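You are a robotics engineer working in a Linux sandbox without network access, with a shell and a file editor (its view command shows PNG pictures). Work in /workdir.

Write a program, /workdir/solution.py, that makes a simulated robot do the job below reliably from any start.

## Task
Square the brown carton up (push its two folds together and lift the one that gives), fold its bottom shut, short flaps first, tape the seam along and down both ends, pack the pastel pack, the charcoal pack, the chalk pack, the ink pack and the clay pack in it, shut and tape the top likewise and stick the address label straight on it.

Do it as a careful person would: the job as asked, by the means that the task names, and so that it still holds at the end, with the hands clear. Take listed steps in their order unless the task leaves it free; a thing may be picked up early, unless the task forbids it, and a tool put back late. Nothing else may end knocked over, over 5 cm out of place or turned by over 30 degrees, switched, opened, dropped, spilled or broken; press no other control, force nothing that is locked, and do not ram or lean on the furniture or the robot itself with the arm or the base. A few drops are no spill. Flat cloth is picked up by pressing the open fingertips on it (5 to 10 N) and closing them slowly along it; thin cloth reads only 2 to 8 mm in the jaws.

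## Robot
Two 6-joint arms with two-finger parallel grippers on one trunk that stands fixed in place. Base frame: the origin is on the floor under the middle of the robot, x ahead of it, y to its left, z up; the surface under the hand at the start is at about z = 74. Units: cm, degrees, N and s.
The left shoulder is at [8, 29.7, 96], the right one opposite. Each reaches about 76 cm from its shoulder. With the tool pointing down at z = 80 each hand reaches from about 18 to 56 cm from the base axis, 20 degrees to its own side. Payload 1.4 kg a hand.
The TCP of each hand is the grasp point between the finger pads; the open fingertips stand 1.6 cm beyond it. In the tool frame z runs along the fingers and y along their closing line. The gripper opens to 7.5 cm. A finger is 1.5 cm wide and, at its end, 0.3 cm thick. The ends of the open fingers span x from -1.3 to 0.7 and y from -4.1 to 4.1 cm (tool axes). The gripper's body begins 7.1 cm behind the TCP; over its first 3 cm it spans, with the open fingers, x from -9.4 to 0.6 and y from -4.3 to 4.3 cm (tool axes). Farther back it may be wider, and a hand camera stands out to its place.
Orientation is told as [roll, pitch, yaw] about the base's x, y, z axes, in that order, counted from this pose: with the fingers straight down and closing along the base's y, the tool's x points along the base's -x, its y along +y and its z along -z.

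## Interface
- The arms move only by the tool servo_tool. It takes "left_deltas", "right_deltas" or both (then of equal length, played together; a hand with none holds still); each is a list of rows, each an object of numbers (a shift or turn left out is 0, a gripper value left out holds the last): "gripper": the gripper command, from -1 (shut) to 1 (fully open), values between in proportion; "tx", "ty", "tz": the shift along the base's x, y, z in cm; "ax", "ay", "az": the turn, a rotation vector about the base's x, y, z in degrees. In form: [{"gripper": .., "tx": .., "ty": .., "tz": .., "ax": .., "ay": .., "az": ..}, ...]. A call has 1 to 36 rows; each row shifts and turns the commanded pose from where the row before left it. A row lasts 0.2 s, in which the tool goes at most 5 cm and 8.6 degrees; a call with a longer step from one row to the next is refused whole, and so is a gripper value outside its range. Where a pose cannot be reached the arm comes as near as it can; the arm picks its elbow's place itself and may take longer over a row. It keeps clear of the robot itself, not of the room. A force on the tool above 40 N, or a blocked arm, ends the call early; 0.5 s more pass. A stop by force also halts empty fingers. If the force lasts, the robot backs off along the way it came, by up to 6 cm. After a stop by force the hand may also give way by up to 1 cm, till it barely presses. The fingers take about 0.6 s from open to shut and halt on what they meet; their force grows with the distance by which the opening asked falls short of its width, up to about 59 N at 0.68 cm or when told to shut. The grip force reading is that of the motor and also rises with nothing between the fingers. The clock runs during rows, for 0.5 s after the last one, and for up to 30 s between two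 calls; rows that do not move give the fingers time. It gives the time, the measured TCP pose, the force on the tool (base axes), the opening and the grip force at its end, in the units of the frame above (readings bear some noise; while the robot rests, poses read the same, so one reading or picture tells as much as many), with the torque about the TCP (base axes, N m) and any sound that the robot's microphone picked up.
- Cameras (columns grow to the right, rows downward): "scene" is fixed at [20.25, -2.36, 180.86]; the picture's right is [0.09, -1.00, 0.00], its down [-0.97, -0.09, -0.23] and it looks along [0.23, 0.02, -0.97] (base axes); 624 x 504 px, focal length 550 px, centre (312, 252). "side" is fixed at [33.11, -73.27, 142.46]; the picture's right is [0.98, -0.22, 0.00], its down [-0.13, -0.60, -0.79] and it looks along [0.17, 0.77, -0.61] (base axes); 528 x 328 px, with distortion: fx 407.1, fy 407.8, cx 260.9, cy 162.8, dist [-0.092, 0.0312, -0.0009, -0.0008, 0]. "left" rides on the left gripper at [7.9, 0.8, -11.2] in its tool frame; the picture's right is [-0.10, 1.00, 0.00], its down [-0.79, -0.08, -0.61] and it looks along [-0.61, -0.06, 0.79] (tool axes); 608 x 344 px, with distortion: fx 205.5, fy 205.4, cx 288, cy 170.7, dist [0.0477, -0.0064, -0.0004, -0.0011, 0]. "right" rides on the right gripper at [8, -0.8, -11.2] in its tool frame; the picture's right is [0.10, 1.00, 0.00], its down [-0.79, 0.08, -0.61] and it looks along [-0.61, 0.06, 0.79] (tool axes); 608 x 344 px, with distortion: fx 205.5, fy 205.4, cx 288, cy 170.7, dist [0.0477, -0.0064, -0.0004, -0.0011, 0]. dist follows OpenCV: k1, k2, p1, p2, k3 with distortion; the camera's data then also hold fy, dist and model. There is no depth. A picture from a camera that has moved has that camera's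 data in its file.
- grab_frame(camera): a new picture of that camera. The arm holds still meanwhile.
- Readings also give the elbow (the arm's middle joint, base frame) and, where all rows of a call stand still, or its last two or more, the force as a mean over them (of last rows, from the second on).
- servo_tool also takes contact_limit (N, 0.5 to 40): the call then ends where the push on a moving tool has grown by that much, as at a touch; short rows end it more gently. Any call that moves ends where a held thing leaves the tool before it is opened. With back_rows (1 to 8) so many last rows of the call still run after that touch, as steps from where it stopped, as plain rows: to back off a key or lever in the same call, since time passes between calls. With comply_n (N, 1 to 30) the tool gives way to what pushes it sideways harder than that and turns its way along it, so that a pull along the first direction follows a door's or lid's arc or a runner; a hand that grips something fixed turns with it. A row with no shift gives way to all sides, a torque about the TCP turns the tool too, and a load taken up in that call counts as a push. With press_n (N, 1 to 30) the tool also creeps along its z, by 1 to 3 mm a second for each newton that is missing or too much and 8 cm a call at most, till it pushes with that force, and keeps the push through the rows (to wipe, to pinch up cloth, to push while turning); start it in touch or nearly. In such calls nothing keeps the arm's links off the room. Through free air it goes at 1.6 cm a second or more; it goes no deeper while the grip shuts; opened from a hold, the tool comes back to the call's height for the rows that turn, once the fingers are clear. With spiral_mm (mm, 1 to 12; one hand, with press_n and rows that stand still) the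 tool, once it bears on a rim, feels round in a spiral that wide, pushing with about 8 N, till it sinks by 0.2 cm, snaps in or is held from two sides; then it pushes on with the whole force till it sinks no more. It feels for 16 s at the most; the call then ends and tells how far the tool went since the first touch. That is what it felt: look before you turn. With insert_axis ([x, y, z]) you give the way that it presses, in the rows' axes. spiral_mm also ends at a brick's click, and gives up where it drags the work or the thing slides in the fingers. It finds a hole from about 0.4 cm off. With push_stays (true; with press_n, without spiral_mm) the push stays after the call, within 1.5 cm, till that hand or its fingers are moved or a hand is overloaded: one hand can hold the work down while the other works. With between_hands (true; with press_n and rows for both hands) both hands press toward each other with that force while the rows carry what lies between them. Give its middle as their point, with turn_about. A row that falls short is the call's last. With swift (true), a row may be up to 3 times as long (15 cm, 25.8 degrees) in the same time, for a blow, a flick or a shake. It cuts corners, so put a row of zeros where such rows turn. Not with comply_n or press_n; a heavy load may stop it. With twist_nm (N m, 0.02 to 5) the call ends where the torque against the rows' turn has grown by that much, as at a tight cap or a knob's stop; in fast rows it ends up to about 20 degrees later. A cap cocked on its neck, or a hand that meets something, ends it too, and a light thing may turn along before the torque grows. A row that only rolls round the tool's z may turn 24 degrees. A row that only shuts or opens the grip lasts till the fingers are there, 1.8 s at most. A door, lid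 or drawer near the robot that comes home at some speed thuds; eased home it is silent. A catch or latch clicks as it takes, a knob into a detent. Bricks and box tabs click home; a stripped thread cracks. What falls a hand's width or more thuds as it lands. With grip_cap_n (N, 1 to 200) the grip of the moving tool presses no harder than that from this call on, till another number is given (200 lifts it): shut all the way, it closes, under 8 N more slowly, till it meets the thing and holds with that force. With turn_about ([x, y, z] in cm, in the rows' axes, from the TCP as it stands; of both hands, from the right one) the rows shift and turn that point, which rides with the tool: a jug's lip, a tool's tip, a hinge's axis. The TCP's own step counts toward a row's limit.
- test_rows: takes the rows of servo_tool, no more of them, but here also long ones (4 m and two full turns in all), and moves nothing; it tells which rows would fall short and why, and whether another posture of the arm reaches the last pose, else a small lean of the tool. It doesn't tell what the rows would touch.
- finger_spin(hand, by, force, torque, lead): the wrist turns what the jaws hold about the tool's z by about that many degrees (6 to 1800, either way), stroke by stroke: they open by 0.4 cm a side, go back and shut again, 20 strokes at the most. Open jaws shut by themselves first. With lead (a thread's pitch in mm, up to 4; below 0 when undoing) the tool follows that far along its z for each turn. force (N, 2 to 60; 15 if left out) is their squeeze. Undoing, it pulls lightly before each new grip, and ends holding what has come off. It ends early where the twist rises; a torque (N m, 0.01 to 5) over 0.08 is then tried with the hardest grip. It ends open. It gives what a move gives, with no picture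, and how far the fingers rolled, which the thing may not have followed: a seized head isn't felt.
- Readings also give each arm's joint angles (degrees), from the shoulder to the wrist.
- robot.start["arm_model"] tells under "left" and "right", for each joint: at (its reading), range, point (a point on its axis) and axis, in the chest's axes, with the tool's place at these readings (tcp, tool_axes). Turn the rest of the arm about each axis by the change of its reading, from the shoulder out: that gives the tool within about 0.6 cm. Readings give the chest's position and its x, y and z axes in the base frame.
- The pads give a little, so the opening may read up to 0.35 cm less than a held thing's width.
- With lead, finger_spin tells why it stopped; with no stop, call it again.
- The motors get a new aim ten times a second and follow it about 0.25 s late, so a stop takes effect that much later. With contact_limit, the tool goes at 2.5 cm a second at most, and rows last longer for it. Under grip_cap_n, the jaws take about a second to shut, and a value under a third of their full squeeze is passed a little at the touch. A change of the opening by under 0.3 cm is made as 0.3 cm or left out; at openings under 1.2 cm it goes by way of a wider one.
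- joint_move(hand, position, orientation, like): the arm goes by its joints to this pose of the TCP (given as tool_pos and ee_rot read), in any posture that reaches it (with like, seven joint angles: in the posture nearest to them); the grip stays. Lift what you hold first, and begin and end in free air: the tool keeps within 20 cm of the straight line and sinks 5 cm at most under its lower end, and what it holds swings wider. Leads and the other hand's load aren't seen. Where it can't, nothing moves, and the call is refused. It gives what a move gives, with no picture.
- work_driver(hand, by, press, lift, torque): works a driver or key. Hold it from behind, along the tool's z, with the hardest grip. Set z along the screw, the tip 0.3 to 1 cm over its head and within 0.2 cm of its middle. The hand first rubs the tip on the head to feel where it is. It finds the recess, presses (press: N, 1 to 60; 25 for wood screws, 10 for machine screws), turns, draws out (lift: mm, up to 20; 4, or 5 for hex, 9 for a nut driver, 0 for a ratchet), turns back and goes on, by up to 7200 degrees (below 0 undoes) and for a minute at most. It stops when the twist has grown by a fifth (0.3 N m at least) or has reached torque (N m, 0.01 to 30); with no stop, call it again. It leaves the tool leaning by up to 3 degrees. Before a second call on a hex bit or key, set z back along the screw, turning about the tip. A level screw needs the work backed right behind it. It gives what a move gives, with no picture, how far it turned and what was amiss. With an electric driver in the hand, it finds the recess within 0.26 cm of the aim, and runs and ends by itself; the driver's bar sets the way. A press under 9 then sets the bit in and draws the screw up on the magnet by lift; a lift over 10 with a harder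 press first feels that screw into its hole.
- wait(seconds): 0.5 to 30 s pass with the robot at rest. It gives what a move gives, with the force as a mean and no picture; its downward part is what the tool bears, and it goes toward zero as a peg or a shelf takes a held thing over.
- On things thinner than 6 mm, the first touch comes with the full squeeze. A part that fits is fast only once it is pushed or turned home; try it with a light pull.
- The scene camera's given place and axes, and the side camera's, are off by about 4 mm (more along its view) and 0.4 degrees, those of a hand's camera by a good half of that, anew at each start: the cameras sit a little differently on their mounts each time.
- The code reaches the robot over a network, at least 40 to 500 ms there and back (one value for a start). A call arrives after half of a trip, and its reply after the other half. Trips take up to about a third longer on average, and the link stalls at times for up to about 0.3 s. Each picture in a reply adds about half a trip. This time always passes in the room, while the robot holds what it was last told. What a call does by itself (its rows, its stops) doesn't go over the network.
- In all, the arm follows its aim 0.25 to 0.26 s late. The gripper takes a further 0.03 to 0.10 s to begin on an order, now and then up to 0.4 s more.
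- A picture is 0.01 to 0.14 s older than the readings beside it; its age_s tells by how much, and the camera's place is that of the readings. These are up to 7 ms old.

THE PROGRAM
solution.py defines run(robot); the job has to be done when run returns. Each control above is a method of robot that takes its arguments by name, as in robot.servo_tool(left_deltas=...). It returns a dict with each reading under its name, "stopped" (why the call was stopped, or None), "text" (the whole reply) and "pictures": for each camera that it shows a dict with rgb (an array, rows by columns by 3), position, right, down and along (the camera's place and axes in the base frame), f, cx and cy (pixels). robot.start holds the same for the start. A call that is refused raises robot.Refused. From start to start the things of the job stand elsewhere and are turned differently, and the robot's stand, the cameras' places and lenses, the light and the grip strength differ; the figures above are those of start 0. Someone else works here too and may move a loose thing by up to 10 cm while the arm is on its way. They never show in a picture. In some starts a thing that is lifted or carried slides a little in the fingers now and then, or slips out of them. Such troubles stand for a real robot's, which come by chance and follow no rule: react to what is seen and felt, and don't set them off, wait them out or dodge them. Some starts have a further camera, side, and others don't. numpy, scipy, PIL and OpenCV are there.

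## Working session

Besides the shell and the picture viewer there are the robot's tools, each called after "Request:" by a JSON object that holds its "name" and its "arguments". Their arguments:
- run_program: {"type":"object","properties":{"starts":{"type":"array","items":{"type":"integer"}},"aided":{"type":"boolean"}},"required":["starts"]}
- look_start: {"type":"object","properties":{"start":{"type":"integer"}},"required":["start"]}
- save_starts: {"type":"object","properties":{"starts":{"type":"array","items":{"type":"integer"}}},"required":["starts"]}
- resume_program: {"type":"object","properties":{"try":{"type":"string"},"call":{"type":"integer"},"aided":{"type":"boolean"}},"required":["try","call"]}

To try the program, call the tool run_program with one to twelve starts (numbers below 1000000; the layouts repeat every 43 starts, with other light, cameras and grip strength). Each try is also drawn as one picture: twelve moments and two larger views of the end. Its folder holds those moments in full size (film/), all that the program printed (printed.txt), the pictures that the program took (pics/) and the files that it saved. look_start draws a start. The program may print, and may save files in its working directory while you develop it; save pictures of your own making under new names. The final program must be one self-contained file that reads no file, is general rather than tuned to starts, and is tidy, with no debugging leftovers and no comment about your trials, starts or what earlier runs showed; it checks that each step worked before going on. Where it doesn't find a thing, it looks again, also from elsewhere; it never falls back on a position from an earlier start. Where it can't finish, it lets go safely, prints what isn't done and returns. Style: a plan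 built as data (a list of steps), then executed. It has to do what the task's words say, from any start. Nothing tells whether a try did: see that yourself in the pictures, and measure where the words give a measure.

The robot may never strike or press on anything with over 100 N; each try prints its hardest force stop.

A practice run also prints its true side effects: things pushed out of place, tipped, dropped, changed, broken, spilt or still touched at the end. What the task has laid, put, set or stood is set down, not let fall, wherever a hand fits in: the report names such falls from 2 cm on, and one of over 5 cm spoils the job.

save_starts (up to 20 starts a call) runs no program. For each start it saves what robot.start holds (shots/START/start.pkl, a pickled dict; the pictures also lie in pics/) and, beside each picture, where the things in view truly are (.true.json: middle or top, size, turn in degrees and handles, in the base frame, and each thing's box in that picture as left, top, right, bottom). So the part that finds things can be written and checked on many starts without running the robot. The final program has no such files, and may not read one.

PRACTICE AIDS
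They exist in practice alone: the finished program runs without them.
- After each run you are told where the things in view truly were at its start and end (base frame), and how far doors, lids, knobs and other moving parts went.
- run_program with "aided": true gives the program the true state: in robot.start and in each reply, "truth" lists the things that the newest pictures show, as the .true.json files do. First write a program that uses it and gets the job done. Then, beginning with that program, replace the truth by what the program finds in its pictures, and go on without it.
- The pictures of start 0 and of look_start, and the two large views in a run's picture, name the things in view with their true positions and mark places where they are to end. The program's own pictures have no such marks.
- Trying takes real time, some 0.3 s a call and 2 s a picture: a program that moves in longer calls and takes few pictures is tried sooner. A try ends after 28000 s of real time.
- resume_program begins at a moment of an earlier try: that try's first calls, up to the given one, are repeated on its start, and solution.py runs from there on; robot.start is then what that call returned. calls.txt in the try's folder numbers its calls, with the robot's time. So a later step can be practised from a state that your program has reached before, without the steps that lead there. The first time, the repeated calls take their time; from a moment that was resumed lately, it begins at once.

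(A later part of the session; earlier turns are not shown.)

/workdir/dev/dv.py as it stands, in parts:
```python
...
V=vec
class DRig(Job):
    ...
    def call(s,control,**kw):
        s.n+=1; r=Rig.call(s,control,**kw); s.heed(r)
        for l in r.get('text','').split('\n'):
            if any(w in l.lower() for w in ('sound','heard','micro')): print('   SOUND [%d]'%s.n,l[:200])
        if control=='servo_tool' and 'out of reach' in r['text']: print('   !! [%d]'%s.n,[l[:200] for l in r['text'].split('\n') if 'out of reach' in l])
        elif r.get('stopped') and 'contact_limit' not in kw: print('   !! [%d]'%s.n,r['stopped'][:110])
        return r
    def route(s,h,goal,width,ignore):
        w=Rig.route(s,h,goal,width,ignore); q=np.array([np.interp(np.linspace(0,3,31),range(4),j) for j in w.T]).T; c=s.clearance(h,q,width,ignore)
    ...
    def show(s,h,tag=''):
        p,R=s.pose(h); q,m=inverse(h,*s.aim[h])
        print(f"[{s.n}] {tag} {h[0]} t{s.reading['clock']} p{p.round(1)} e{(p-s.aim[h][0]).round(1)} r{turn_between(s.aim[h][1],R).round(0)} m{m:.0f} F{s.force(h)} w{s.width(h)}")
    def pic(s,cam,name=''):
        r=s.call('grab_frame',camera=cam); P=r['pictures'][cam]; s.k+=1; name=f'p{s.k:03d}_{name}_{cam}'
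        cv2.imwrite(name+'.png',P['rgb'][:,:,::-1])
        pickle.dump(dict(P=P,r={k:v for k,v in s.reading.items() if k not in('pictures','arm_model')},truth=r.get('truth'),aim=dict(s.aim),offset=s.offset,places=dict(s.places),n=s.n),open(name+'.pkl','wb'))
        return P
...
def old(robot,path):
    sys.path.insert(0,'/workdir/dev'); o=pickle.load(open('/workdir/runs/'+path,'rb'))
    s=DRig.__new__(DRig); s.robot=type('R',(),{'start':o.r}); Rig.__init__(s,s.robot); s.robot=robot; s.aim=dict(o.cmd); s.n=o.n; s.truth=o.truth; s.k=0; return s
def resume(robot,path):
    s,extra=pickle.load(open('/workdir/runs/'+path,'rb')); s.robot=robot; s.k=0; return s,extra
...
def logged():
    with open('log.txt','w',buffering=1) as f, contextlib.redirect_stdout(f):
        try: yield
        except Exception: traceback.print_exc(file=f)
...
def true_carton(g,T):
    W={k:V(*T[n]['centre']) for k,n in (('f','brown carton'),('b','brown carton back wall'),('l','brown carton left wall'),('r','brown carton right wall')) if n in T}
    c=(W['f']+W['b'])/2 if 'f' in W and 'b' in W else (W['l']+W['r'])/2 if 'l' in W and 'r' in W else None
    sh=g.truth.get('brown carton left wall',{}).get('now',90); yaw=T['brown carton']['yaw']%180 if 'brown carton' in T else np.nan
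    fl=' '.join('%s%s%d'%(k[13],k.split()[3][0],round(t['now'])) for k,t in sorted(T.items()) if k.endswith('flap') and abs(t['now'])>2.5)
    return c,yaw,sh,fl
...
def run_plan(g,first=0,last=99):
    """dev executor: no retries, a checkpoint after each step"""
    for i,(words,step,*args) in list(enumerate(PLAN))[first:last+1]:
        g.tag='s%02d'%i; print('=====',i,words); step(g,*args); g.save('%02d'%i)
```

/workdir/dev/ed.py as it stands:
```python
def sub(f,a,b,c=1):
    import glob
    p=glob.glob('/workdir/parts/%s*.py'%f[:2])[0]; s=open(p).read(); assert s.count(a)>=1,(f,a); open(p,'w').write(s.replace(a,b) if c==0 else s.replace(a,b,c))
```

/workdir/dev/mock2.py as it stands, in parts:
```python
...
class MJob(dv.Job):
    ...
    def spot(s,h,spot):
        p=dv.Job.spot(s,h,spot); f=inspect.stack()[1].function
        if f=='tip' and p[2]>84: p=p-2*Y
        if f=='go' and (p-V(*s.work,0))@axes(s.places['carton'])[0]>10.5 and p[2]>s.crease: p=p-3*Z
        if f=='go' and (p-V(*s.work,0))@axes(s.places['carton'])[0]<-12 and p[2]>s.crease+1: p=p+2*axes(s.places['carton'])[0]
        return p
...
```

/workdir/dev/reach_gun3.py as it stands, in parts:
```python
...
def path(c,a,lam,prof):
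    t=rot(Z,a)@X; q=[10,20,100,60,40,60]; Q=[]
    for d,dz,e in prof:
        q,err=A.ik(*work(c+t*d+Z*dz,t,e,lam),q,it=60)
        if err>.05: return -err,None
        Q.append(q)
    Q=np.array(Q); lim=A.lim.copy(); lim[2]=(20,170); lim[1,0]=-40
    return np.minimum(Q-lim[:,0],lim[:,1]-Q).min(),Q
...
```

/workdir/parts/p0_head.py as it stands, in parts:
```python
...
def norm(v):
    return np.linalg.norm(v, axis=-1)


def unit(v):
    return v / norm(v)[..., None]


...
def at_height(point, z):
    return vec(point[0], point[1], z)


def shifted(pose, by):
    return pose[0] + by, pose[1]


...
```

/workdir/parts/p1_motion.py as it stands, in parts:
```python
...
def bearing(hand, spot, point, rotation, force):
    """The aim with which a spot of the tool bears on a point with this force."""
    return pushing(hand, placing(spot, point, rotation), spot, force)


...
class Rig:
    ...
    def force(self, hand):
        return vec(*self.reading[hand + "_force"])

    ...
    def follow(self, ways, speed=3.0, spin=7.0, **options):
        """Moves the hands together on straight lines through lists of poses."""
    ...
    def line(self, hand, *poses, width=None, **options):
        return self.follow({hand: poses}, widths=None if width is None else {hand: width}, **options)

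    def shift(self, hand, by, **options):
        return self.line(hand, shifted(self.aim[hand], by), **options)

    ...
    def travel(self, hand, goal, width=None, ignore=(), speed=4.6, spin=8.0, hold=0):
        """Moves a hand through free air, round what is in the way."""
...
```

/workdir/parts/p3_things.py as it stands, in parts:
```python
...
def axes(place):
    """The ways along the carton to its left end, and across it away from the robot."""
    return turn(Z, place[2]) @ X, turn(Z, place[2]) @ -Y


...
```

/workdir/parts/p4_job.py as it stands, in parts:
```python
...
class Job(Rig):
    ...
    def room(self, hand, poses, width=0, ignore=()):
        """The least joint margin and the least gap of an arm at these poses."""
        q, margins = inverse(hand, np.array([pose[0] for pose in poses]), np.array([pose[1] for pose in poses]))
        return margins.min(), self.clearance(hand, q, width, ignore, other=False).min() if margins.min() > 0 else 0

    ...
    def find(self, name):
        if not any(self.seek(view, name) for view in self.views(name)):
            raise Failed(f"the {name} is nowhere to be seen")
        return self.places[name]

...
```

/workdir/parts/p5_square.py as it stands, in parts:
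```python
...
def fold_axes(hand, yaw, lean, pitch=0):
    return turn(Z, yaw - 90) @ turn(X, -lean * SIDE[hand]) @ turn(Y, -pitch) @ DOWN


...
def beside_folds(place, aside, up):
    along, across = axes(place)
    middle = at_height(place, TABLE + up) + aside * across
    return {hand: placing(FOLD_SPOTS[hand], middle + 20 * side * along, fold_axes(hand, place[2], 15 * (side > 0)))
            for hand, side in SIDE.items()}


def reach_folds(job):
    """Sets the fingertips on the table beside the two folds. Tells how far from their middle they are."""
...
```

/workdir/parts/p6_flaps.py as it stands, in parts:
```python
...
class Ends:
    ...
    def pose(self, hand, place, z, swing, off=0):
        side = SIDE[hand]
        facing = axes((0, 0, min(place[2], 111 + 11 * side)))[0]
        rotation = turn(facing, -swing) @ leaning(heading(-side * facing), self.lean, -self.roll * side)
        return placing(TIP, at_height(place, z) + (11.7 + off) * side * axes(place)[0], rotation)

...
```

```bash
cd /workdir; python3 - <<'E'
p='dev/dv.py'; s=open(p).read()
s=s.replace("""elif r.get('stopped') and 'contact_limit' not in kw: print('   !! [%d]'%s.n,r['stopped'][:110])""","""elif r.get('stopped') and 'contact_limit' not in kw:
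            print('   !! [%d]'%s.n,r['stopped'][:110])
            for h in SIDE: s.show(h)""")
open(p,'w').write(s)
E
grep CHECKP runs/082_start0/log.txt runs/082_start39/log.txt runs/082_start10/log.txt runs/082_start14/log.txt
cat > solution.py <<'E'
import sys; sys.path.insert(0,'/workdir/dev')
from dv import *
def run(robot):
    with logged():
        g,_=resume(robot,'082_start0/ck_02.pkl'); g.find('flat')
        aside=max(np.arange(-3.5,3.6,0.5),key=lambda aside: sum(min(j,10)/3+2*min(gap,1.2) for j,gap in [g.room(h,[p,shifted(p,4*Z)],JAWS*(h=='left'),('table','carton')) for h,p in beside_folds(g.places['flat'],aside,0).items()])-0.15*abs(aside))
        print(aside,[g.room(h,[p,shifted(p,4*Z)],JAWS*(h=='left'),('table','carton')) for h,p in beside_folds(g.places['flat'],aside,0).items()])
        over=beside_folds(g.places['flat'],aside,7)
        for h in SIDE: g.travel(h,over[h],width=JAWS*(h=='left'),hold=1)
        lag={h:(over[h][0]-g.pose(h)[0])*(1,1,0) for h in SIDE}; print(lag)
        for up in (4,3,2,1,0.5,0,-0.5,-1.2):
            d=beside_folds(g.places['flat'],aside,up); g.follow({h:[shifted(d[h],lag[h])] for h in SIDE},speed=1.2,hold=2,may_stop=True)
            print(up,[g.spot(h,FOLD_SPOTS[h]) for h in SIDE],g.force('left'),g.force('right'),g.reading['left_joint angles'])
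        g.pic('left'); g.pic('scene')
E
```

```text
runs/082_start0/log.txt:CHECKPOINT 00 call 12 t 36.6
runs/082_start0/log.txt:CHECKPOINT 01 call 12 t 36.6
runs/082_start0/log.txt:CHECKPOINT 02 call 26 t 63.7
runs/082_start39/log.txt:CHECKPOINT 00 call 12 t 34.2
runs/082_start39/log.txt:CHECKPOINT 01 call 12 t 34.2
runs/082_start39/log.txt:CHECKPOINT 02 call 27 t 57.2
runs/082_start39/log.txt:CHECKPOINT 03 call 72 t 129.9
runs/082_start39/log.txt:CHECKPOINT 04 call 84 t 159.8
runs/082_start10/log.txt:CHECKPOINT 00 call 12 t 35.1
runs/082_start10/log.txt:CHECKPOINT 01 call 12 t 35.1
runs/082_start10/log.txt:CHECKPOINT 02 call 26 t 61.0
runs/082_start10/log.txt:CHECKPOINT 03 call 70 t 139.3
runs/082_start10/log.txt:CHECKPOINT 04 call 82 t 169.5
runs/082_start14/log.txt:CHECKPOINT 00 call 12 t 34.8
runs/082_start14/log.txt:CHECKPOINT 01 call 12 t 34.8
runs/082_start14/log.txt:CHECKPOINT 02 call 26 t 57.8
runs/082_start14/log.txt:CHECKPOINT 03 call 139 t 212.8
runs/082_start14/log.txt:CHECKPOINT 04 call 151 t 242.9
runs/082_start14/log.txt:CHECKPOINT 05 call 193 t 316.2
runs/082_start14/log.txt:CHECKPOINT 06 call 217 t 347.3
runs/082_start14/log.txt:CHECKPOINT 07 call 228 t 363.7
```

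Request:
{"name": "resume_program", "arguments": {"try": "082_start0", "call": 26, "aided": true}}

```text
start 0: the program ran to its end; ended at 85 s after 13 calls; force stops 0; side effects: none; picture: runs/083_start0/film.png
truly, at the start (base frame, cm): brown carton middle [40.0, 3.1, 74.2], turned -71.0 degrees; pastel pack middle [39.6, 21.8, 75.2], turned 4.0 degrees; brown carton inside top [35.7, 1.7, 81.8], turned -71.0 degrees; charcoal pack middle [43.1, 32.9, 75.1], turned -98.0 degrees; chalk pack middle [54.7, 28.4, 75.4], turned 76.0 degrees; ink pack middle [65.8, 21.6, 76.0], turned -104.0 degrees; clay pack middle [65.0, 12.6, 75.2], turned 78.0 degrees; address label middle [71.5, -22.8, 81.5], turned -119.0 degrees; brown carton back bottom flap middle [36.4, -13.9, 75.1], turned to 0.0 degrees (shut 90.0, open 0.0); brown carton front bottom flap middle [31.5, 0.2, 74.2], turned to 0.0 degrees (shut 90.0, open 0.0); brown carton right bottom flap middle [37.9, -17.1, 74.4], turned to -0.0 degrees (shut 90.0, open 0.0); brown carton left bottom flap middle [30.8, 3.7, 74.8], turned to 0.0 degrees (shut 90.0, open 0.0); brown carton back wall middle [44.8, -11.1, 75.1], turned to 178.0 degrees (shut 90.0, open 0.0); brown carton right wall middle [45.9, -14.4, 74.4], turned to 2.0 degrees (shut 90.0, open 0.0); brown carton left wall middle [38.8, 6.4, 74.8], turned to 2.0 degrees (shut 90.0, open 0.0); brown carton left top flap middle [46.9, 9.2, 74.8], turned to 0.0 degrees (shut 90.0, open 0.0)
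truly, at the end (base frame, cm): brown carton middle [40.0, 3.1, 74.2], turned -71.0 degrees; pastel pack middle [39.6, 21.8, 75.2], turned 4.0 degrees; brown carton inside top [35.7, 1.7, 81.8], turned -71.0 degrees; charcoal pack middle [43.1, 32.9, 75.1], turned -98.0 degrees; chalk pack middle [54.7, 28.4, 75.4], turned 76.0 degrees; ink pack middle [65.8, 21.6, 76.0], turned -104.0 degrees; clay pack middle [65.0, 12.6, 75.2], turned 78.0 degrees; address label middle [71.5, -22.8, 81.5], turned -119.0 degrees; brown carton left wall middle [38.8, 6.4, 74.8], turned to 2.0 degrees (shut 90.0, open 0.0); brown carton right wall middle [45.9, -14.4, 74.4], turned to 2.0 degrees (shut 90.0, open 0.0); brown carton left bottom flap middle [30.8, 3.7, 74.8], turned to 0.0 degrees (shut 90.0, open 0.0); brown carton right bottom flap middle [37.9, -17.1, 74.4], turned to -0.0 degrees (shut 90.0, open 0.0); brown carton back wall middle [44.8, -11.1, 75.1], turned to 178.0 degrees (shut 90.0, open 0.0); brown carton left top flap middle [46.9, 9.2, 74.8], turned to 0.0 degrees (shut 90.0, open 0.0); brown carton front bottom flap middle [31.5, 0.2, 74.2], turned to 0.0 degrees (shut 90.0, open 0.0); brown carton right top flap middle [54.0, -11.6, 74.4], turned to -0.0 degrees (shut 90.0, open 0.0)
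truly, parts that move: brown carton back bottom flap turns from 90 (shut) to 0 (open) degrees: 0 at the start, 0 to 0 on the way, 0 at the end; brown carton front bottom flap turns from 90 (shut) to 0 (open) degrees: 0 at the start, 0 to 0 on the way, 0 at the end; brown carton right bottom flap turns from 90 (shut) to 0 (open) degrees: -0 at the start, -0 to -0 on the way, -0 at the end; brown carton left bottom flap turns from 90 (shut) to 0 (open) degrees: 0 at the start, 0 to 0 on the way, 0 at the end; brown carton back wall turns from 90 (shut) to 0 (open) degrees: 178 at the start, 178 to 178 on the way, 178 at the end; brown carton right wall turns from 90 (shut) to 0 (open) degrees: 2 at the start, 2 to 2 on the way, 2 at the end; brown carton left wall turns from 90 (shut) to 0 (open) degrees: 2 at the start, 2 to 2 on the way, 2 at the end; brown carton left top flap turns from 90 (shut) to 0 (open) degrees: 0 at the start, 0 to 0 on the way, 0 at the end
```

```bash
cd /workdir/runs; cut -c1-220 083*/log.txt
```

```text
[27 t63] seek flat [ 42.4  -3.9 109.1] err [-0.   0.1  0.1]
-2.0 [(np.float64(51.602492883245574), np.float64(1.2380445199372885)), (np.float64(17.27409753711878), np.float64(4.108886267062488))]
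{'left': array([-0.37, -0.05, -0.  ]), 'right': array([ 0.09,  0.24, -0.  ])}
4 [array([34.08, 14.47, 78.79]), array([ 47.68, -23.44,  79.21])] [-1.2  0.2  1.4] [-0.1 -0.5  1.2] [20.5, 22.4, 0.0, 121.4, 25.7, 79.1, 40.0]
3 [array([34.1 , 14.42, 77.75]), array([ 47.74, -23.39,  78.24])] [ 0.5 -0.6  1.5] [0.3 0.3 2.5] [20.6, 23.9, 0.0, 122.1, 23.4, 79.1, 40.0]
2 [array([34.15, 14.42, 76.65]), array([ 47.69, -23.42,  77.25])] [-0.8  0.9  1.8] [ 0.3 -0.4  1.6] [20.5, 25.8, 0.0, 122.5, 21.2, 79.1, 40.1]
1 [array([34.15, 14.41, 75.66]), array([ 47.77, -23.39,  76.18])] [-0.6  0.5  0.8] [-0.1 -0.1  0.6] [20.6, 27.4, 0.0, 123.0, 19.1, 79.1, 40.1]
0.5 [array([34.24, 14.37, 75.24]), array([ 47.81, -23.38,  75.74])] [0.6 0.4 1.3] [-0.2  0.3  1.5] [20.6, 28.2, 0.0, 123.1, 18.0, 79.1, 40.1]
0 [array([34.23, 14.4 , 74.68]), array([ 47.84, -23.34,  75.23])] [0.1 1.  1.5] [-0.2 -0.1  1.1] [20.5, 29.1, 0.0, 123.4, 16.9, 79.1, 40.1]
-0.5 [array([34.17, 14.4 , 74.24]), array([ 47.82, -23.37,  74.81])] [-0.2  0.9  3.9] [ 0.1 -0.2  1.2] [20.6, 30.0, 0.0, 123.4, 16.2, 79.1, 40.1]
-1.2 [array([34.16, 14.4 , 74.2 ]), array([ 47.76, -23.33,  74.03])] [-0.7  1.3  8.9] [1.4 0.1 1.1] [20.6, 30.1, 0.0, 123.4, 16.2, 79.1, 40.1]
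```

```bash
cd /workdir/dev; python3 - <<'E'
from ed import sub
sub('p5','''    down = beside_folds(job.places["flat"], aside, -1.2)
    job.follow({hand: [shifted(down[hand], (over[hand][0] - job.pose(hand)[0]) * (1, 1, 0))] for hand in SIDE}, speed=1.2, hold=2)
''','''    for up, speed in ((2, 1.2), (-0.7, 0.35)):
        job.follow({hand: [shifted(pose, job.aim[hand][0] - job.pose(hand)[0])]
                    for hand, pose in beside_folds(job.places["flat"], aside, up).items()}, speed, hold=1)
''')
E
cd ..; cat > solution.py <<'E'
import sys; sys.path.insert(0,'/workdir/dev')
from dv import *
def trial(job, height):
    yaw, along = job.places["flat"][2], axes(job.places["flat"])[0]
    def tip(hand): return job.spot(hand, FOLD_SPOTS[hand])
    def squeeze(left, lean, force):
        push = force * unit(right - left)
        job.follow({"left": [bearing("left", FOLD_SPOTS["left"], left, fold_axes("left", yaw, lean), push)],
                    "right": [bearing("right", FOLD_SPOTS["right"], right, fold_axes("right", yaw, 0), -push - Z)]}, speed=1, spin=3, hold=1)
        return norm(tip("left") - tip("right"))
    z0=tip("left")[2]; level = z0 + height
    job.shift("left", Z)
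    for _ in range(8):
        if level - tip("left")[2] > 0.07: job.shift("left", Z * min(level - tip("left")[2], 0.35), hold=1)
    h1=tip('left')[2]-z0
    right = at_height(tip("left") - 37.4 * along, tip("right")[2] + 0.1)
    job.line("right", bearing("right", FOLD_SPOTS["right"], right, fold_axes("right", yaw, 0), 3 * along - Z), speed=1, hold=1)
    h2=tip('left')[2]-z0
    gaps = [squeeze(tip("left"), 15, 7)]
    h3=tip('left')[2]-z0
    left, right = tip("left"), tip("right")
    lifted = left - 37 * (1 - cos(20)) * along + 37 * sin(20) * Z
    gaps.append(squeeze(lifted, 45, 8)); gave=None
    for force in range(12, 33, 3):
        gaps.append(squeeze(lifted, 45, force))
        if gaps[-1] < max(gaps[1:]) - 1.2: gave=force; break
    job.call('grab_frame',camera='scene'); sh=true_carton(job,job.last)[2]
    print('TRIAL h',height,'got',V(h1,h2,h3),'gaps',V(*gaps[:3]).round(1),round(gaps[-1],1),'gave',gave,'shear',sh)
    squeeze(lifted, 45, 5); squeeze(left + 0.3 * Z, 15, 3); squeeze(left + 0.5 * Z, 15, 0)
    job.follow({hand: [shifted(job.aim[hand], side * 1.5*along + up * Z) for up in (0.3, 7)] for hand, side in SIDE.items()})
    job.call('grab_frame',camera='scene'); print('  after',true_carton(job,job.last)[2])
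def run(robot):
    with logged():
        g=DRig(robot); run_plan(g,0,2)
        for h in (0.5,0.65,0.35):
            g.find('flat'); reach_folds(g); trial(g,h)
E
```

```text
(no output)
```

Request:
{"name": "run_program", "arguments": {"starts": [0,2,12,14,17,37], "aided": true}}

```text
start 0: the program ran to its end; ended at 157 s after 79 calls; force stops 0; side effects: parcel left is still touched; parcel back is still touched; picture: runs/084_start0/film.png
truly, at the start (base frame, cm): brown carton middle [40.0, 3.1, 74.2], turned -71.0 degrees; pastel pack middle [39.6, 21.8, 75.2], turned 4.0 degrees; brown carton inside top [35.7, 1.7, 81.8], turned -71.0 degrees; charcoal pack middle [43.1, 32.9, 75.1], turned -98.0 degrees; chalk pack middle [54.7, 28.4, 75.4], turned 76.0 degrees; ink pack middle [65.8, 21.6, 76.0], turned -104.0 degrees; clay pack middle [65.0, 12.6, 75.2], turned 78.0 degrees; address label middle [71.5, -22.8, 81.5], turned -119.0 degrees; brown carton back bottom flap middle [36.4, -13.9, 75.1], turned to 0.0 degrees (shut 90.0, open 0.0); brown carton front bottom flap middle [31.5, 0.2, 74.2], turned to 0.0 degrees (shut 90.0, open 0.0); brown carton right bottom flap middle [37.9, -17.1, 74.4], turned to -0.0 degrees (shut 90.0, open 0.0); brown carton left bottom flap middle [30.8, 3.7, 74.8], turned to 0.0 degrees (shut 90.0, open 0.0); brown carton back wall middle [44.8, -11.1, 75.1], turned to 178.0 degrees (shut 90.0, open 0.0); brown carton right wall middle [45.9, -14.4, 74.4], turned to 2.0 degrees (shut 90.0, open 0.0); brown carton left wall middle [38.8, 6.4, 74.8], turned to 2.0 degrees (shut 90.0, open 0.0); brown carton left top flap middle [46.9, 9.2, 74.8], turned to 0.0 degrees (shut 90.0,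 open 0.0)
truly, at the end (base frame, cm): brown carton middle [37.0, 17.8, 76.3], turned -80.0 degrees; pastel pack middle [38.9, 28.3, 75.2], turned 11.0 degrees; brown carton inside top [31.2, 16.8, 82.9], turned -80.0 degrees; charcoal pack middle [43.4, 34.3, 75.1], turned -109.0 degrees; chalk pack middle [54.7, 28.4, 75.4], turned 76.0 degrees; ink pack middle [65.8, 21.6, 76.0], turned -104.0 degrees; clay pack middle [65.0, 12.6, 75.2], turned 78.0 degrees; address label middle [71.5, -22.8, 81.5], turned -119.0 degrees; brown carton right wall middle [40.1, -0.4, 76.5], turned to 2.0 degrees (shut 90.0, open 0.0); brown carton left wall middle [36.3, 21.3, 77.0], turned to 2.1 degrees (shut 90.0, open 0.0); brown carton right bottom flap middle [31.8, -1.8, 74.9], turned to 1.4 degrees (shut 90.0, open 0.0); brown carton left bottom flap middle [28.0, 19.9, 75.3], turned to -1.2 degrees (shut 90.0, open 0.0); brown carton back wall middle [39.3, 3.0, 77.1], turned to 178.0 degrees (shut 90.0, open 0.0); brown carton left top flap middle [44.5, 22.7, 78.6], turned to 0.2 degrees (shut 90.0, open 0.0); brown carton right top flap middle [48.3, 1.0, 78.2], turned to 0.3 degrees (shut 90.0, open 0.0); brown carton back bottom flap middle [30.7, 1.6, 75.4], turned to -1.1 degrees (shut 90.0, open 0.0)
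truly, parts that move: brown carton back bottom flap turns from 90 (shut) to 0 (open) degrees: 0 at the start, -1.1 to 0 on the way, -1.1 at the end; brown carton front bottom flap turns from 90 (shut) to 0 (open) degrees: 0 at the start, -0.3 to 1.7 on the way, 1.3 at the end; brown carton right bottom flap turns from 90 (shut) to 0 (open) degrees: -0 at the start, -0 to 1.4 on the way, 1.4 at the end; brown carton left bottom flap turns from 90 (shut) to 0 (open) degrees: 0 at the start, -1.2 to 0.4 on the way, -1.2 at the end; brown carton back wall turns from 90 (shut) to 0 (open) degrees: 178 at the start, 178 to 178 on the way, 178 at the end; brown carton right wall turns from 90 (shut) to 0 (open) degrees: 2 at the start, 2 to 2 on the way, 2 at the end; brown carton left wall turns from 90 (shut) to 0 (open) degrees: 2 at the start, 2 to 2.1 on the way, 2.1 at the end; brown carton left top flap turns from 90 (shut) to 0 (open) degrees: 0 at the start, 0 to 0.3 on the way, 0.2 at the end

start 2: the program ran to its end; ended at 170 s after 98 calls; force stops 0; side effects: none; picture: runs/084_start2/film.png
truly, at the start (base frame, cm): brown carton middle [35.4, 7.2, 74.2], turned -86.0 degrees; pastel pack middle [27.0, 27.7, 75.2], turned -130.0 degrees; brown carton inside top [30.9, 7.0, 81.8], turned -86.0 degrees; charcoal pack middle [26.5, 37.1, 75.1], turned -88.0 degrees; chalk pack middle [54.3, 11.7, 75.4], turned -12.0 degrees; ink pack middle [40.9, 32.5, 76.0], turned 134.0 degrees; clay pack middle [53.9, 24.5, 75.2], turned 114.0 degrees; address label middle [60.7, -26.3, 81.5], turned -79.0 degrees; brown carton back bottom flap middle [27.4, -8.3, 75.1], turned to 0.0 degrees (shut 90.0, open 0.0); brown carton back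 wall middle [36.3, -7.7, 75.1], turned to 178.0 degrees (shut 90.0, open 0.0); brown carton front bottom flap middle [26.5, 6.7, 74.2], turned to 0.0 degrees (shut 90.0, open 0.0); brown carton right wall middle [36.5, -11.2, 74.4], turned to 2.0 degrees (shut 90.0, open 0.0); brown carton left bottom flap middle [26.7, 10.2, 74.8], turned to 0.0 degrees (shut 90.0, open 0.0); brown carton left wall middle [35.1, 10.8, 74.8], turned to 2.0 degrees (shut 90.0, open 0.0); brown carton back top flap middle [45.2, -7.2, 75.1], turned to 0.0 degrees (shut 90.0, open 0.0); brown carton left top flap middle [43.6, 11.3, 74.8], turned to 0.0 degrees (shut 90.0, open 0.0)
truly, at the end (base frame, cm): brown carton middle [36.3, 21.1, 75.4], turned -88.0 degrees; pastel pack middle [25.5, 34.1, 75.2], turned -89.0 degrees; brown carton inside top [31.9, 20.1, 83.0], turned -88.0 degrees; charcoal pack middle [26.2, 38.9, 75.1], turned -89.0 degrees; chalk pack middle [54.3, 11.7, 75.4], turned -12.0 degrees; ink pack middle [41.4, 35.9, 76.0], turned 129.0 degrees; clay pack middle [53.9, 24.5, 75.2], turned 114.0 degrees; address label middle [60.7, -26.3, 81.5], turned -79.0 degrees; brown carton left bottom flap middle [27.7, 24.2, 77.3], turned to -1.3 degrees (shut 90.0, open 0.0); brown carton left wall middle [36.2, 24.5, 77.2], turned to 7.8 degrees (shut 90.0, open 0.0); brown carton right wall middle [37.1, 2.7, 74.4], turned to 7.8 degrees (shut 90.0, open 0.0); brown carton front bottom flap middle [27.4, 20.7, 75.5], turned to 1.2 degrees (shut 90.0, open 0.0); brown carton back wall middle [37.0, 6.1, 76.1], turned to 172.2 degrees (shut 90.0, open 0.0); brown carton back bottom flap middle [28.1, 5.7, 76.1], turned to -0.0 degrees (shut 90.0, open 0.0); brown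 carton left top flap middle [44.6, 24.9, 77.2], turned to -0.1 degrees (shut 90.0, open 0.0); brown carton back top flap middle [45.8, 6.5, 76.2], turned to -0.1 degrees (shut 90.0, open 0.0)
truly, parts that move: brown carton back bottom flap turns from 90 (shut) to 0 (open) degrees: 0 at the start, 0 to 0 on the way, -0 at the end; brown carton back wall turns from 90 (shut) to 0 (open) degrees: 178 at the start, 145 to 178 on the way, 172.2 at the end; brown carton front bottom flap turns from 90 (shut) to 0 (open) degrees: 0 at the start, 0 to 2.7 on the way, 1.2 at the end; brown carton right wall turns from 90 (shut) to 0 (open) degrees: 2 at the start, 2 to 35 on the way, 7.8 at the end; brown carton left bottom flap turns from 90 (shut) to 0 (open) degrees: 0 at the start, -1.9 to 0 on the way, -1.3 at the end; brown carton left wall turns from 90 (shut) to 0 (open) degrees: 2 at the start, 2 to 35 on the way, 7.8 at the end; brown carton back top flap turns from 90 (shut) to 0 (open) degrees: 0 at the start, -0.1 to 0 on the way, -0.1 at the end; brown carton left top flap turns from 90 (shut) to 0 (open) degrees: 0 at the start, -0.1 to 0 on the way, -0.1 at the end

start 12: the program ran to its end; ended at 170 s after 105 calls; force stops 0; side effects: none; picture: runs/084_start12/film.png
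truly, at the start (base frame, cm): pastel pack middle [56.5, 25.2, 75.2], turned -168.0 degrees; brown carton inside top [39.6, 6.0, 81.8], turned -92.0 degrees; charcoal pack middle [41.5, 28.5, 75.1], turned -51.0 degrees; chalk pack middle [64.7, 12.5, 75.4], turned -69.0 degrees; ink pack middle [65.2, 30.8, 76.0], turned -173.0 degrees; clay pack middle [54.3, 35.9, 75.2], turned -23.0 degrees; address label middle [77.2, -23.1, 81.5], turned -84.0 degrees; brown carton back bottom flap middle [34.6, -8.8, 75.1], turned to 0.0 degrees (shut 90.0, open 0.0); brown carton right bottom flap middle [34.9, -12.3, 74.4], turned to -0.0 degrees (shut 90.0, open 0.0); brown carton front bottom flap middle [35.2, 6.2, 74.2], turned to 0.0 degrees (shut 90.0, open 0.0); brown carton back wall middle [43.5, -9.1, 75.1], turned to 178.0 degrees (shut 90.0, open 0.0); brown carton left bottom flap middle [35.7, 9.7, 74.8], turned to 0.0 degrees (shut 90.0, open 0.0); brown carton right wall middle [43.4, -12.7, 74.4], turned to 2.0 degrees (shut 90.0, open 0.0); brown carton left wall middle [44.2, 9.4, 74.8], turned to 2.0 degrees (shut 90.0, open 0.0); brown carton back top flap middle [52.4, -9.5, 75.1], turned to 0.0 degrees (shut 90.0, open 0.0); brown carton right top flap middle [51.9, -13.0, 74.4], turned to -0.0 degrees (shut 90.0, open 0.0)
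truly, at the end (base frame, cm): pastel pack middle [57.6, 30.3, 75.2], turned 179.0 degrees; brown carton inside top [40.7, 14.6, 83.0], turned -90.0 degrees; charcoal pack middle [41.7, 30.1, 75.1], turned -61.0 degrees; chalk pack middle [64.7, 12.5, 75.4], turned -69.0 degrees; ink pack middle [65.2, 30.8, 76.0], turned -173.0 degrees; clay pack middle [54.2, 38.5, 75.2], turned -13.0 degrees; address label middle [77.2, -23.1, 81.5], turned -84.0 degrees; brown carton left wall middle [45.1, 19.0, 78.1], turned to 15.3 degrees (shut 90.0, open 0.0); brown carton right wall middle [45.2, -3.0, 75.4], turned to 15.3 degrees (shut 90.0, open 0.0); brown carton left top flap middle [53.6, 19.0, 78.2], turned to -1.4 degrees (shut 90.0, open 0.0); brown carton left bottom flap middle [36.6, 18.9, 78.1], turned to 0.0 degrees (shut 90.0, open 0.0); brown carton back wall middle [45.2, 0.6, 78.1], turned to 164.7 degrees (shut 90.0, open 0.0); brown carton right top flap middle [53.7, -2.9, 75.4], turned to 0.5 degrees (shut 90.0, open 0.0); brown carton right bottom flap middle [36.7, -3.0, 75.4], turned to -0.0 degrees (shut 90.0, open 0.0); brown carton front top flap middle [54.0, 15.5, 75.4], turned to 1.5 degrees (shut 90.0, open 0.0); brown carton back top flap middle [54.1, 0.6, 78.1], turned to -0.0 degrees (shut 90.0, open 0.0)
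truly, parts that move: brown carton back bottom flap turns from 90 (shut) to 0 (open) degrees: 0 at the start, 0 to 0 on the way, -0 at the end; brown carton right bottom flap turns from 90 (shut) to 0 (open) degrees: -0 at the start, -0 to -0 on the way, -0 at the end; brown carton front bottom flap turns from 90 (shut) to 0 (open) degrees: 0 at the start, 0 to 0 on the way, -0 at the end; brown carton back wall turns from 90 (shut) to 0 (open) degrees: 178 at the start, 130.9 to 178 on the way, 164.7 at the end; brown carton left bottom flap turns from 90 (shut) to 0 (open) degrees: 0 at the start, 0 to 0 on the way, 0 at the end; brown carton right wall turns from 90 (shut) to 0 (open) degrees: 2 at the start, 2 to 49.1 on the way, 15.3 at the end; brown carton left wall turns from 90 (shut) to 0 (open) degrees: 2 at the start, 2 to 49.1 on the way, 15.3 at the end; brown carton back top flap turns from 90 (shut) to 0 (open) degrees: 0 at the start, 0 to 0 on the way, -0 at the end

start 14: the program ran to its end; ended at 170 s after 102 calls; force stops 0; side effects: none; picture: runs/084_start14/film.png
truly, at the start (base frame, cm): brown carton middle [40.5, 5.5, 74.2], turned -90.0 degrees; pastel pack middle [41.9, 34.0, 75.2], turned 176.0 degrees; brown carton inside top [36.0, 5.5, 81.8], turned -90.0 degrees; charcoal pack middle [29.4, 36.5, 75.1], turned -10.0 degrees; chalk pack middle [49.9, 24.0, 75.4], turned 163.0 degrees; ink pack middle [63.9, 35.6, 76.0], turned 16.0 degrees; clay pack middle [57.9, 13.8, 75.2], turned -103.0 degrees; address label middle [64.5, -21.0, 81.5], turned -90.0 degrees; brown carton back bottom flap middle [31.6, -9.5, 75.1], turned to 0.0 degrees (shut 90.0, open 0.0); brown carton front bottom flap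 middle [31.6, 5.5, 74.2], turned to 0.0 degrees (shut 90.0, open 0.0); brown carton back wall middle [40.5, -9.5, 75.1], turned to 178.0 degrees (shut 90.0, open 0.0); brown carton left bottom flap middle [32.0, 9.0, 74.8], turned to 0.0 degrees (shut 90.0, open 0.0); brown carton right wall middle [40.5, -13.0, 74.4], turned to 2.0 degrees (shut 90.0, open 0.0); brown carton left wall middle [40.5, 9.0, 74.8], turned to 2.0 degrees (shut 90.0, open 0.0); brown carton back top flap middle [49.4, -9.5, 75.1], turned to 0.0 degrees (shut 90.0, open 0.0); brown carton left top flap middle [49.0, 9.0, 74.8], turned to 0.0 degrees (shut 90.0, open 0.0)
truly, at the end (base frame, cm): brown carton middle [41.3, 18.1, 74.2], turned -91.0 degrees; pastel pack middle [41.9, 34.0, 75.2], turned 176.0 degrees; brown carton inside top [36.9, 18.2, 81.8], turned -91.0 degrees; charcoal pack middle [29.4, 36.5, 75.1], turned -10.0 degrees; chalk pack middle [50.4, 32.7, 75.4], turned 179.0 degrees; ink pack middle [63.9, 35.6, 76.0], turned 16.0 degrees; clay pack middle [57.9, 13.8, 75.2], turned -103.0 degrees; address label middle [64.5, -21.0, 81.5], turned -90.0 degrees; brown carton left bottom flap middle [33.0, 22.0, 76.2], turned to 0.0 degrees (shut 90.0, open 0.0); brown carton left wall middle [41.4, 21.8, 76.2], turned to 13.0 degrees (shut 90.0, open 0.0); brown carton right wall middle [40.9, -0.3, 75.9], turned to 13.0 degrees (shut 90.0, open 0.0); brown carton right bottom flap middle [32.4, -0.1, 75.9], turned to -0.0 degrees (shut 90.0, open 0.0); brown carton front bottom flap middle [32.5, 18.3, 74.2], turned to 0.0 degrees (shut 90.0, open 0.0); brown carton back wall middle [41.0, 3.5, 77.9], turned to 167.0 degrees (shut 90.0, open 0.0); brown carton back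 bottom flap middle [32.1, 3.7, 77.9], turned to -0.0 degrees (shut 90.0, open 0.0); brown carton left top flap middle [49.9, 21.6, 76.2], turned to 0.1 degrees (shut 90.0, open 0.0)
truly, parts that move: brown carton back bottom flap turns from 90 (shut) to 0 (open) degrees: 0 at the start, 0 to 0 on the way, -0 at the end; brown carton front bottom flap turns from 90 (shut) to 0 (open) degrees: 0 at the start, 0 to 0 on the way, 0 at the end; brown carton back wall turns from 90 (shut) to 0 (open) degrees: 178 at the start, 130.3 to 178 on the way, 167 at the end; brown carton left bottom flap turns from 90 (shut) to 0 (open) degrees: 0 at the start, 0 to 0 on the way, 0 at the end; brown carton right wall turns from 90 (shut) to 0 (open) degrees: 2 at the start, 2 to 49.7 on the way, 13 at the end; brown carton left wall turns from 90 (shut) to 0 (open) degrees: 2 at the start, 2 to 49.7 on the way, 13 at the end; brown carton back top flap turns from 90 (shut) to 0 (open) degrees: 0 at the start, 0 to 0 on the way, -0 at the end; brown carton left top flap turns from 90 (shut) to 0 (open) degrees: 0 at the start, 0 to 0.1 on the way, 0.1 at the end

start 17: the program ran to its end; ended at 191 s after 94 calls; force stops 0; side effects: none; picture: runs/084_start17/film.png
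truly, at the start (base frame, cm): brown carton middle [36.8, 7.4, 74.2], turned -69.0 degrees; pastel pack middle [37.8, 30.2, 75.2], turned -24.0 degrees; brown carton inside top [32.6, 5.8, 81.8], turned -69.0 degrees; charcoal pack middle [27.7, 33.7, 75.1], turned -8.0 degrees; chalk pack middle [61.2, 5.8, 75.4], turned 133.0 degrees; ink pack middle [47.7, 33.6, 76.0], turned 17.0 degrees; clay pack middle [56.2, 34.7, 75.2], turned 132.0 degrees; address label middle [68.7, -22.9, 81.5], turned -108.0 degrees; brown carton front bottom flap middle [28.5, 4.2, 74.2], turned to 0.0 degrees (shut 90.0, open 0.0); brown carton back bottom flap middle [33.9, -9.8, 75.1], turned to 0.0 degrees (shut 90.0, open 0.0); brown carton left bottom flap middle [27.6, 7.6, 74.8], turned to 0.0 degrees (shut 90.0, open 0.0); brown carton left wall middle [35.5, 10.7, 74.8], turned to 2.0 degrees (shut 90.0, open 0.0); brown carton right bottom flap middle [35.6, -12.9, 74.4], turned to -0.0 degrees (shut 90.0, open 0.0); brown carton back wall middle [42.2, -6.6, 75.1], turned to 178.0 degrees (shut 90.0, open 0.0); brown carton left top flap middle [43.4, 13.7, 74.8], turned to 0.0 degrees (shut 90.0, open 0.0); brown carton right wall middle [43.5, -9.9, 74.4], turned to 2.0 degrees (shut 90.0, open 0.0)
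truly, at the end (base frame, cm): brown carton middle [29.6, 20.8, 75.6], turned -65.0 degrees; pastel pack middle [35.9, 38.0, 75.2], turned -57.0 degrees; brown carton inside top [25.7, 18.3, 83.1], turned -65.0 degrees; charcoal pack middle [26.3, 36.6, 75.1], turned -14.0 degrees; chalk pack middle [61.2, 5.8, 75.4], turned 133.0 degrees; ink pack middle [47.7, 33.6, 76.0], turned 17.0 degrees; clay pack middle [56.2, 34.7, 75.2], turned 132.0 degrees; address label middle [68.7, -22.9, 81.5], turned -108.0 degrees; brown carton left wall middle [28.1, 23.9, 76.5], turned to 2.0 degrees (shut 90.0, open 0.0); brown carton left top flap middle [35.8, 27.5, 76.8], turned to -1.3 degrees (shut 90.0, open 0.0); brown carton right wall middle [37.5, 4.0, 74.5], turned to 2.0 degrees (shut 90.0, open 0.0); brown carton front top flap middle [37.7, 24.5, 75.9], turned to 1.6 degrees (shut 90.0, open 0.0); brown carton right top flap middle [45.2, 7.7, 74.8], turned to 0.4 degrees (shut 90.0, open 0.0); brown carton back wall middle [36.0, 7.2, 75.4], turned to 178.0 degrees (shut 90.0, open 0.0); brown carton left bottom flap middle [20.4, 20.3, 76.2], turned to 0.9 degrees (shut 90.0, open 0.0); brown carton right bottom flap middle [29.8, 0.5, 74.4], turned to 1.3 degrees (shut 90.0, open 0.0)
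truly, parts that move: brown carton front bottom flap turns from 90 (shut) to 0 (open) degrees: 0 at the start, 0 to 0 on the way, 0 at the end; brown carton back bottom flap turns from 90 (shut) to 0 (open) degrees: 0 at the start, -1.1 to 0 on the way, -1.1 at the end; brown carton left bottom flap turns from 90 (shut) to 0 (open) degrees: 0 at the start, 0 to 0.9 on the way, 0.9 at the end; brown carton left wall turns from 90 (shut) to 0 (open) degrees: 2 at the start, 2 to 2 on the way, 2 at the end; brown carton right bottom flap turns from 90 (shut) to 0 (open) degrees: -0 at the start, -0 to 1.4 on the way, 1.3 at the end; brown carton back wall turns from 90 (shut) to 0 (open) degrees: 178 at the start, 178 to 178 on the way, 178 at the end; brown carton left top flap turns from 90 (shut) to 0 (open) degrees: 0 at the start, -3.8 to 0.1 on the way, -1.3 at the end; brown carton right wall turns from 90 (shut) to 0 (open) degrees: 2 at the start, 2 to 2 on the way, 2 at the end

start 37: the program ran to its end; ended at 178 s after 96 calls; force stops 0; side effects: parcel back is still touched; parcel left is still touched; pastel pack is still touched; picture: runs/084_start37/film.png
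truly, at the start (base frame, cm): brown carton middle [28.1, 4.6, 74.2], turned -103.0 degrees; pastel pack middle [30.1, 26.7, 75.2], turned 35.0 degrees; brown carton inside top [23.7, 5.6, 81.8], turned -103.0 degrees; charcoal pack middle [23.5, 39.4, 75.1], turned -71.0 degrees; chalk pack middle [46.7, -1.7, 75.4], turned 155.0 degrees; ink pack middle [43.7, 35.7, 76.0], turned -133.0 degrees; clay pack middle [44.8, 25.8, 75.2], turned 62.0 degrees; address label middle [58.0, -21.0, 81.5], turned -73.0 degrees; red tape gun middle [32.9, -31.7, 76.9], turned -7.0 degrees; yellow t-shirt middle [38.1, -52.9, 77.2], its own corners (two of the hem, then the upper outer ends) [[38.9, -64.4, 74.2], [41.4, -50.5, 74.1], [33.4, -51.8, 74.1], [40.9, -56.8, 76.3]], the middle of its top edge [37.0, -60.9, 77.8], 20% lying open; brown carton left wall middle [28.8, 8.0, 74.8], turned to 2.0 degrees (shut 90.0, open 0.0); brown carton left bottom flap middle [20.5, 9.9, 74.8], turned to 0.0 degrees (shut 90.0, open 0.0); brown carton right top flap middle [32.3, -15.3, 74.4], turned to -0.0 degrees (shut 90.0, open 0.0); brown carton left top flap middle [37.1, 6.2, 74.8], turned to 0.0 degrees (shut 90.0, open 0.0); brown carton right wall middle [24.0, -13.5, 74.4], turned to 2.0 degrees (shut 90.0, open 0.0); brown carton back top flap middle [33.5, -12.0, 75.1], turned to 0.0 degrees (shut 90.0, open 0.0)
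truly, at the end (base frame, cm): pastel pack middle [29.8, 27.8, 75.2], turned 36.0 degrees; brown carton inside top [23.4, 12.8, 83.4], turned -97.0 degrees; charcoal pack middle [23.5, 39.4, 75.1], turned -71.0 degrees; chalk pack middle [50.9, 16.8, 75.4], turned 157.0 degrees; ink pack middle [43.7, 35.7, 76.0], turned -133.0 degrees; clay pack middle [44.8, 25.8, 75.2], turned 62.0 degrees; address label middle [58.0, -21.0, 81.5], turned -73.0 degrees; brown carton right wall middle [25.7, -5.5, 74.5], turned to 2.0 degrees (shut 90.0, open 0.0); brown carton left wall middle [28.3, 16.3, 76.7], turned to 2.0 degrees (shut 90.0, open 0.0); brown carton left top flap middle [36.8, 15.2, 76.7], turned to -0.4 degrees (shut 90.0, open 0.0); brown carton back wall middle [26.1, -2.1, 75.5], turned to 178.0 degrees (shut 90.0, open 0.0); brown carton right bottom flap middle [17.2, -4.5, 74.6], turned to 0.7 degrees (shut 90.0, open 0.0); brown carton back top flap middle [34.9, -3.1, 75.5], turned to -1.3 degrees (shut 90.0, open 0.0); brown carton left bottom flap middle [19.9, 17.3, 76.6], turned to 0.8 degrees (shut 90.0, open 0.0); brown carton front top flap middle [36.7, 11.8, 75.8], turned to 0.3 degrees (shut 90.0, open 0.0); brown carton back bottom flap middle [17.3, -1.0, 75.5], turned to -0.4 degrees (shut 90.0, open 0.0)
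truly, parts that move: brown carton left wall turns from 90 (shut) to 0 (open) degrees: 2 at the start, 2 to 2 on the way, 2 at the end; brown carton left bottom flap turns from 90 (shut) to 0 (open) degrees: 0 at the start, -0.5 to 7 on the way, 0.8 at the end; brown carton right top flap turns from 90 (shut) to 0 (open) degrees: -0 at the start, -0 to 1.8 on the way, 1.3 at the end; brown carton left top flap turns from 90 (shut) to 0 (open) degrees: 0 at the start, -0.8 to 0 on the way, -0.4 at the end; brown carton right wall turns from 90 (shut) to 0 (open) degrees: 2 at the start, 2 to 2 on the way, 2 at the end; brown carton back top flap turns from 90 (shut) to 0 (open) degrees: 0 at the start, -1.5 to 0.1 on the way, -1.3 at the end; brown carton front bottom flap turns from 90 (shut) to 0 (open) degrees: 0 at the start, -6.9 to 0.4 on the way, -0.7 at the end; brown carton back bottom flap turns from 90 (shut) to 0 (open) degrees: 0 at the start, -0.4 to 0 on the way, -0.4 at the end
```

```bash
cd /workdir/runs; for d in 084*; do echo $d; grep -e TRIAL -e after -e '!!' -e Failed -e Error $d/log.txt | cut -c1-140 | paste - - ; done
```

```text
084_start0
TRIAL h 0.5 got [0.5  0.52 0.71] gaps [36.7 32.  30.2] 30.2 gave 12 shear 2.0	  after 2.0
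TRIAL h 0.65 got [0.63 0.64 0.61] gaps [36.5 37.  36.8] 25.9 gave 18 shear 2.0	  after 2.0
    raise Failed("a fingertip found no room beside its fold")	dv.Failed: a fingertip found no room beside its fold
084_start12
TRIAL h 0.5 got [0.48 0.49 0.45] gaps [36.1 36.2 36. ] 34.2 gave 18 shear 35.4	  after 6.4
TRIAL h 0.65 got [0.73 0.74 0.57] gaps [36.1 29.8 27.4] 27.4 gave 12 shear 13.6	  after 11.1
TRIAL h 0.35 got [0.27 0.29 0.3 ] gaps [36.  34.4 33.9] 33.1 gave 18 shear 49.1	  after 15.3
084_start14
TRIAL h 0.5 got [0.48 0.62 0.54] gaps [36.4 36.8 36.5] 34.9 gave 18 shear 34.9	  after 7.0
TRIAL h 0.65 got [0.59 0.63 0.61] gaps [36.5 31.  28.5] 28.5 gave 12 shear 11.8	  after 10.7
TRIAL h 0.35 got [0.34 0.37 0.42] gaps [36.2 34.6 34.3] 33.2 gave 24 shear 49.7	  after 13.0
084_start17
TRIAL h 0.5 got [0.49 0.5  0.72] gaps [35.5 30.6 28.5] 28.5 gave 12 shear 2.0	  after 2.0
TRIAL h 0.65 got [0.7  0.7  0.77] gaps [35.4 31.  29. ] 29.0 gave 12 shear 2.0	  after 2.0
TRIAL h 0.35 got [0.34 0.35 0.45] gaps [35.3 28.1 26. ] 26.0 gave 12 shear 2.0	  after 2.0
084_start2
TRIAL h 0.5 got [0.55 0.56 0.65] gaps [35.3 30.6 28.4] 28.4 gave 12 shear 2.0	  after 2.0
TRIAL h 0.65 got [0.75 0.76 1.13] gaps [31.9 26.2 23.8] 23.8 gave 12 shear 2.0	  after 2.0
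TRIAL h 0.35 got [0.34 0.37 0.39] gaps [34.8 35.3 35.1] 33.4 gave 18 shear 34.9	  after 7.8
084_start37
TRIAL h 0.5 got [0.47 0.46 0.39] gaps [36.9 37.6 37.4] 36.6 gave None shear 2.0	  after 2.0
TRIAL h 0.65 got [0.65 0.59 0.61] gaps [37.1 32.2 29.7] 29.7 gave 12 shear 2.0	  after 2.0
    raise Failed("a fingertip found no room beside its fold")	dv.Failed: a fingertip found no room beside its fold
```

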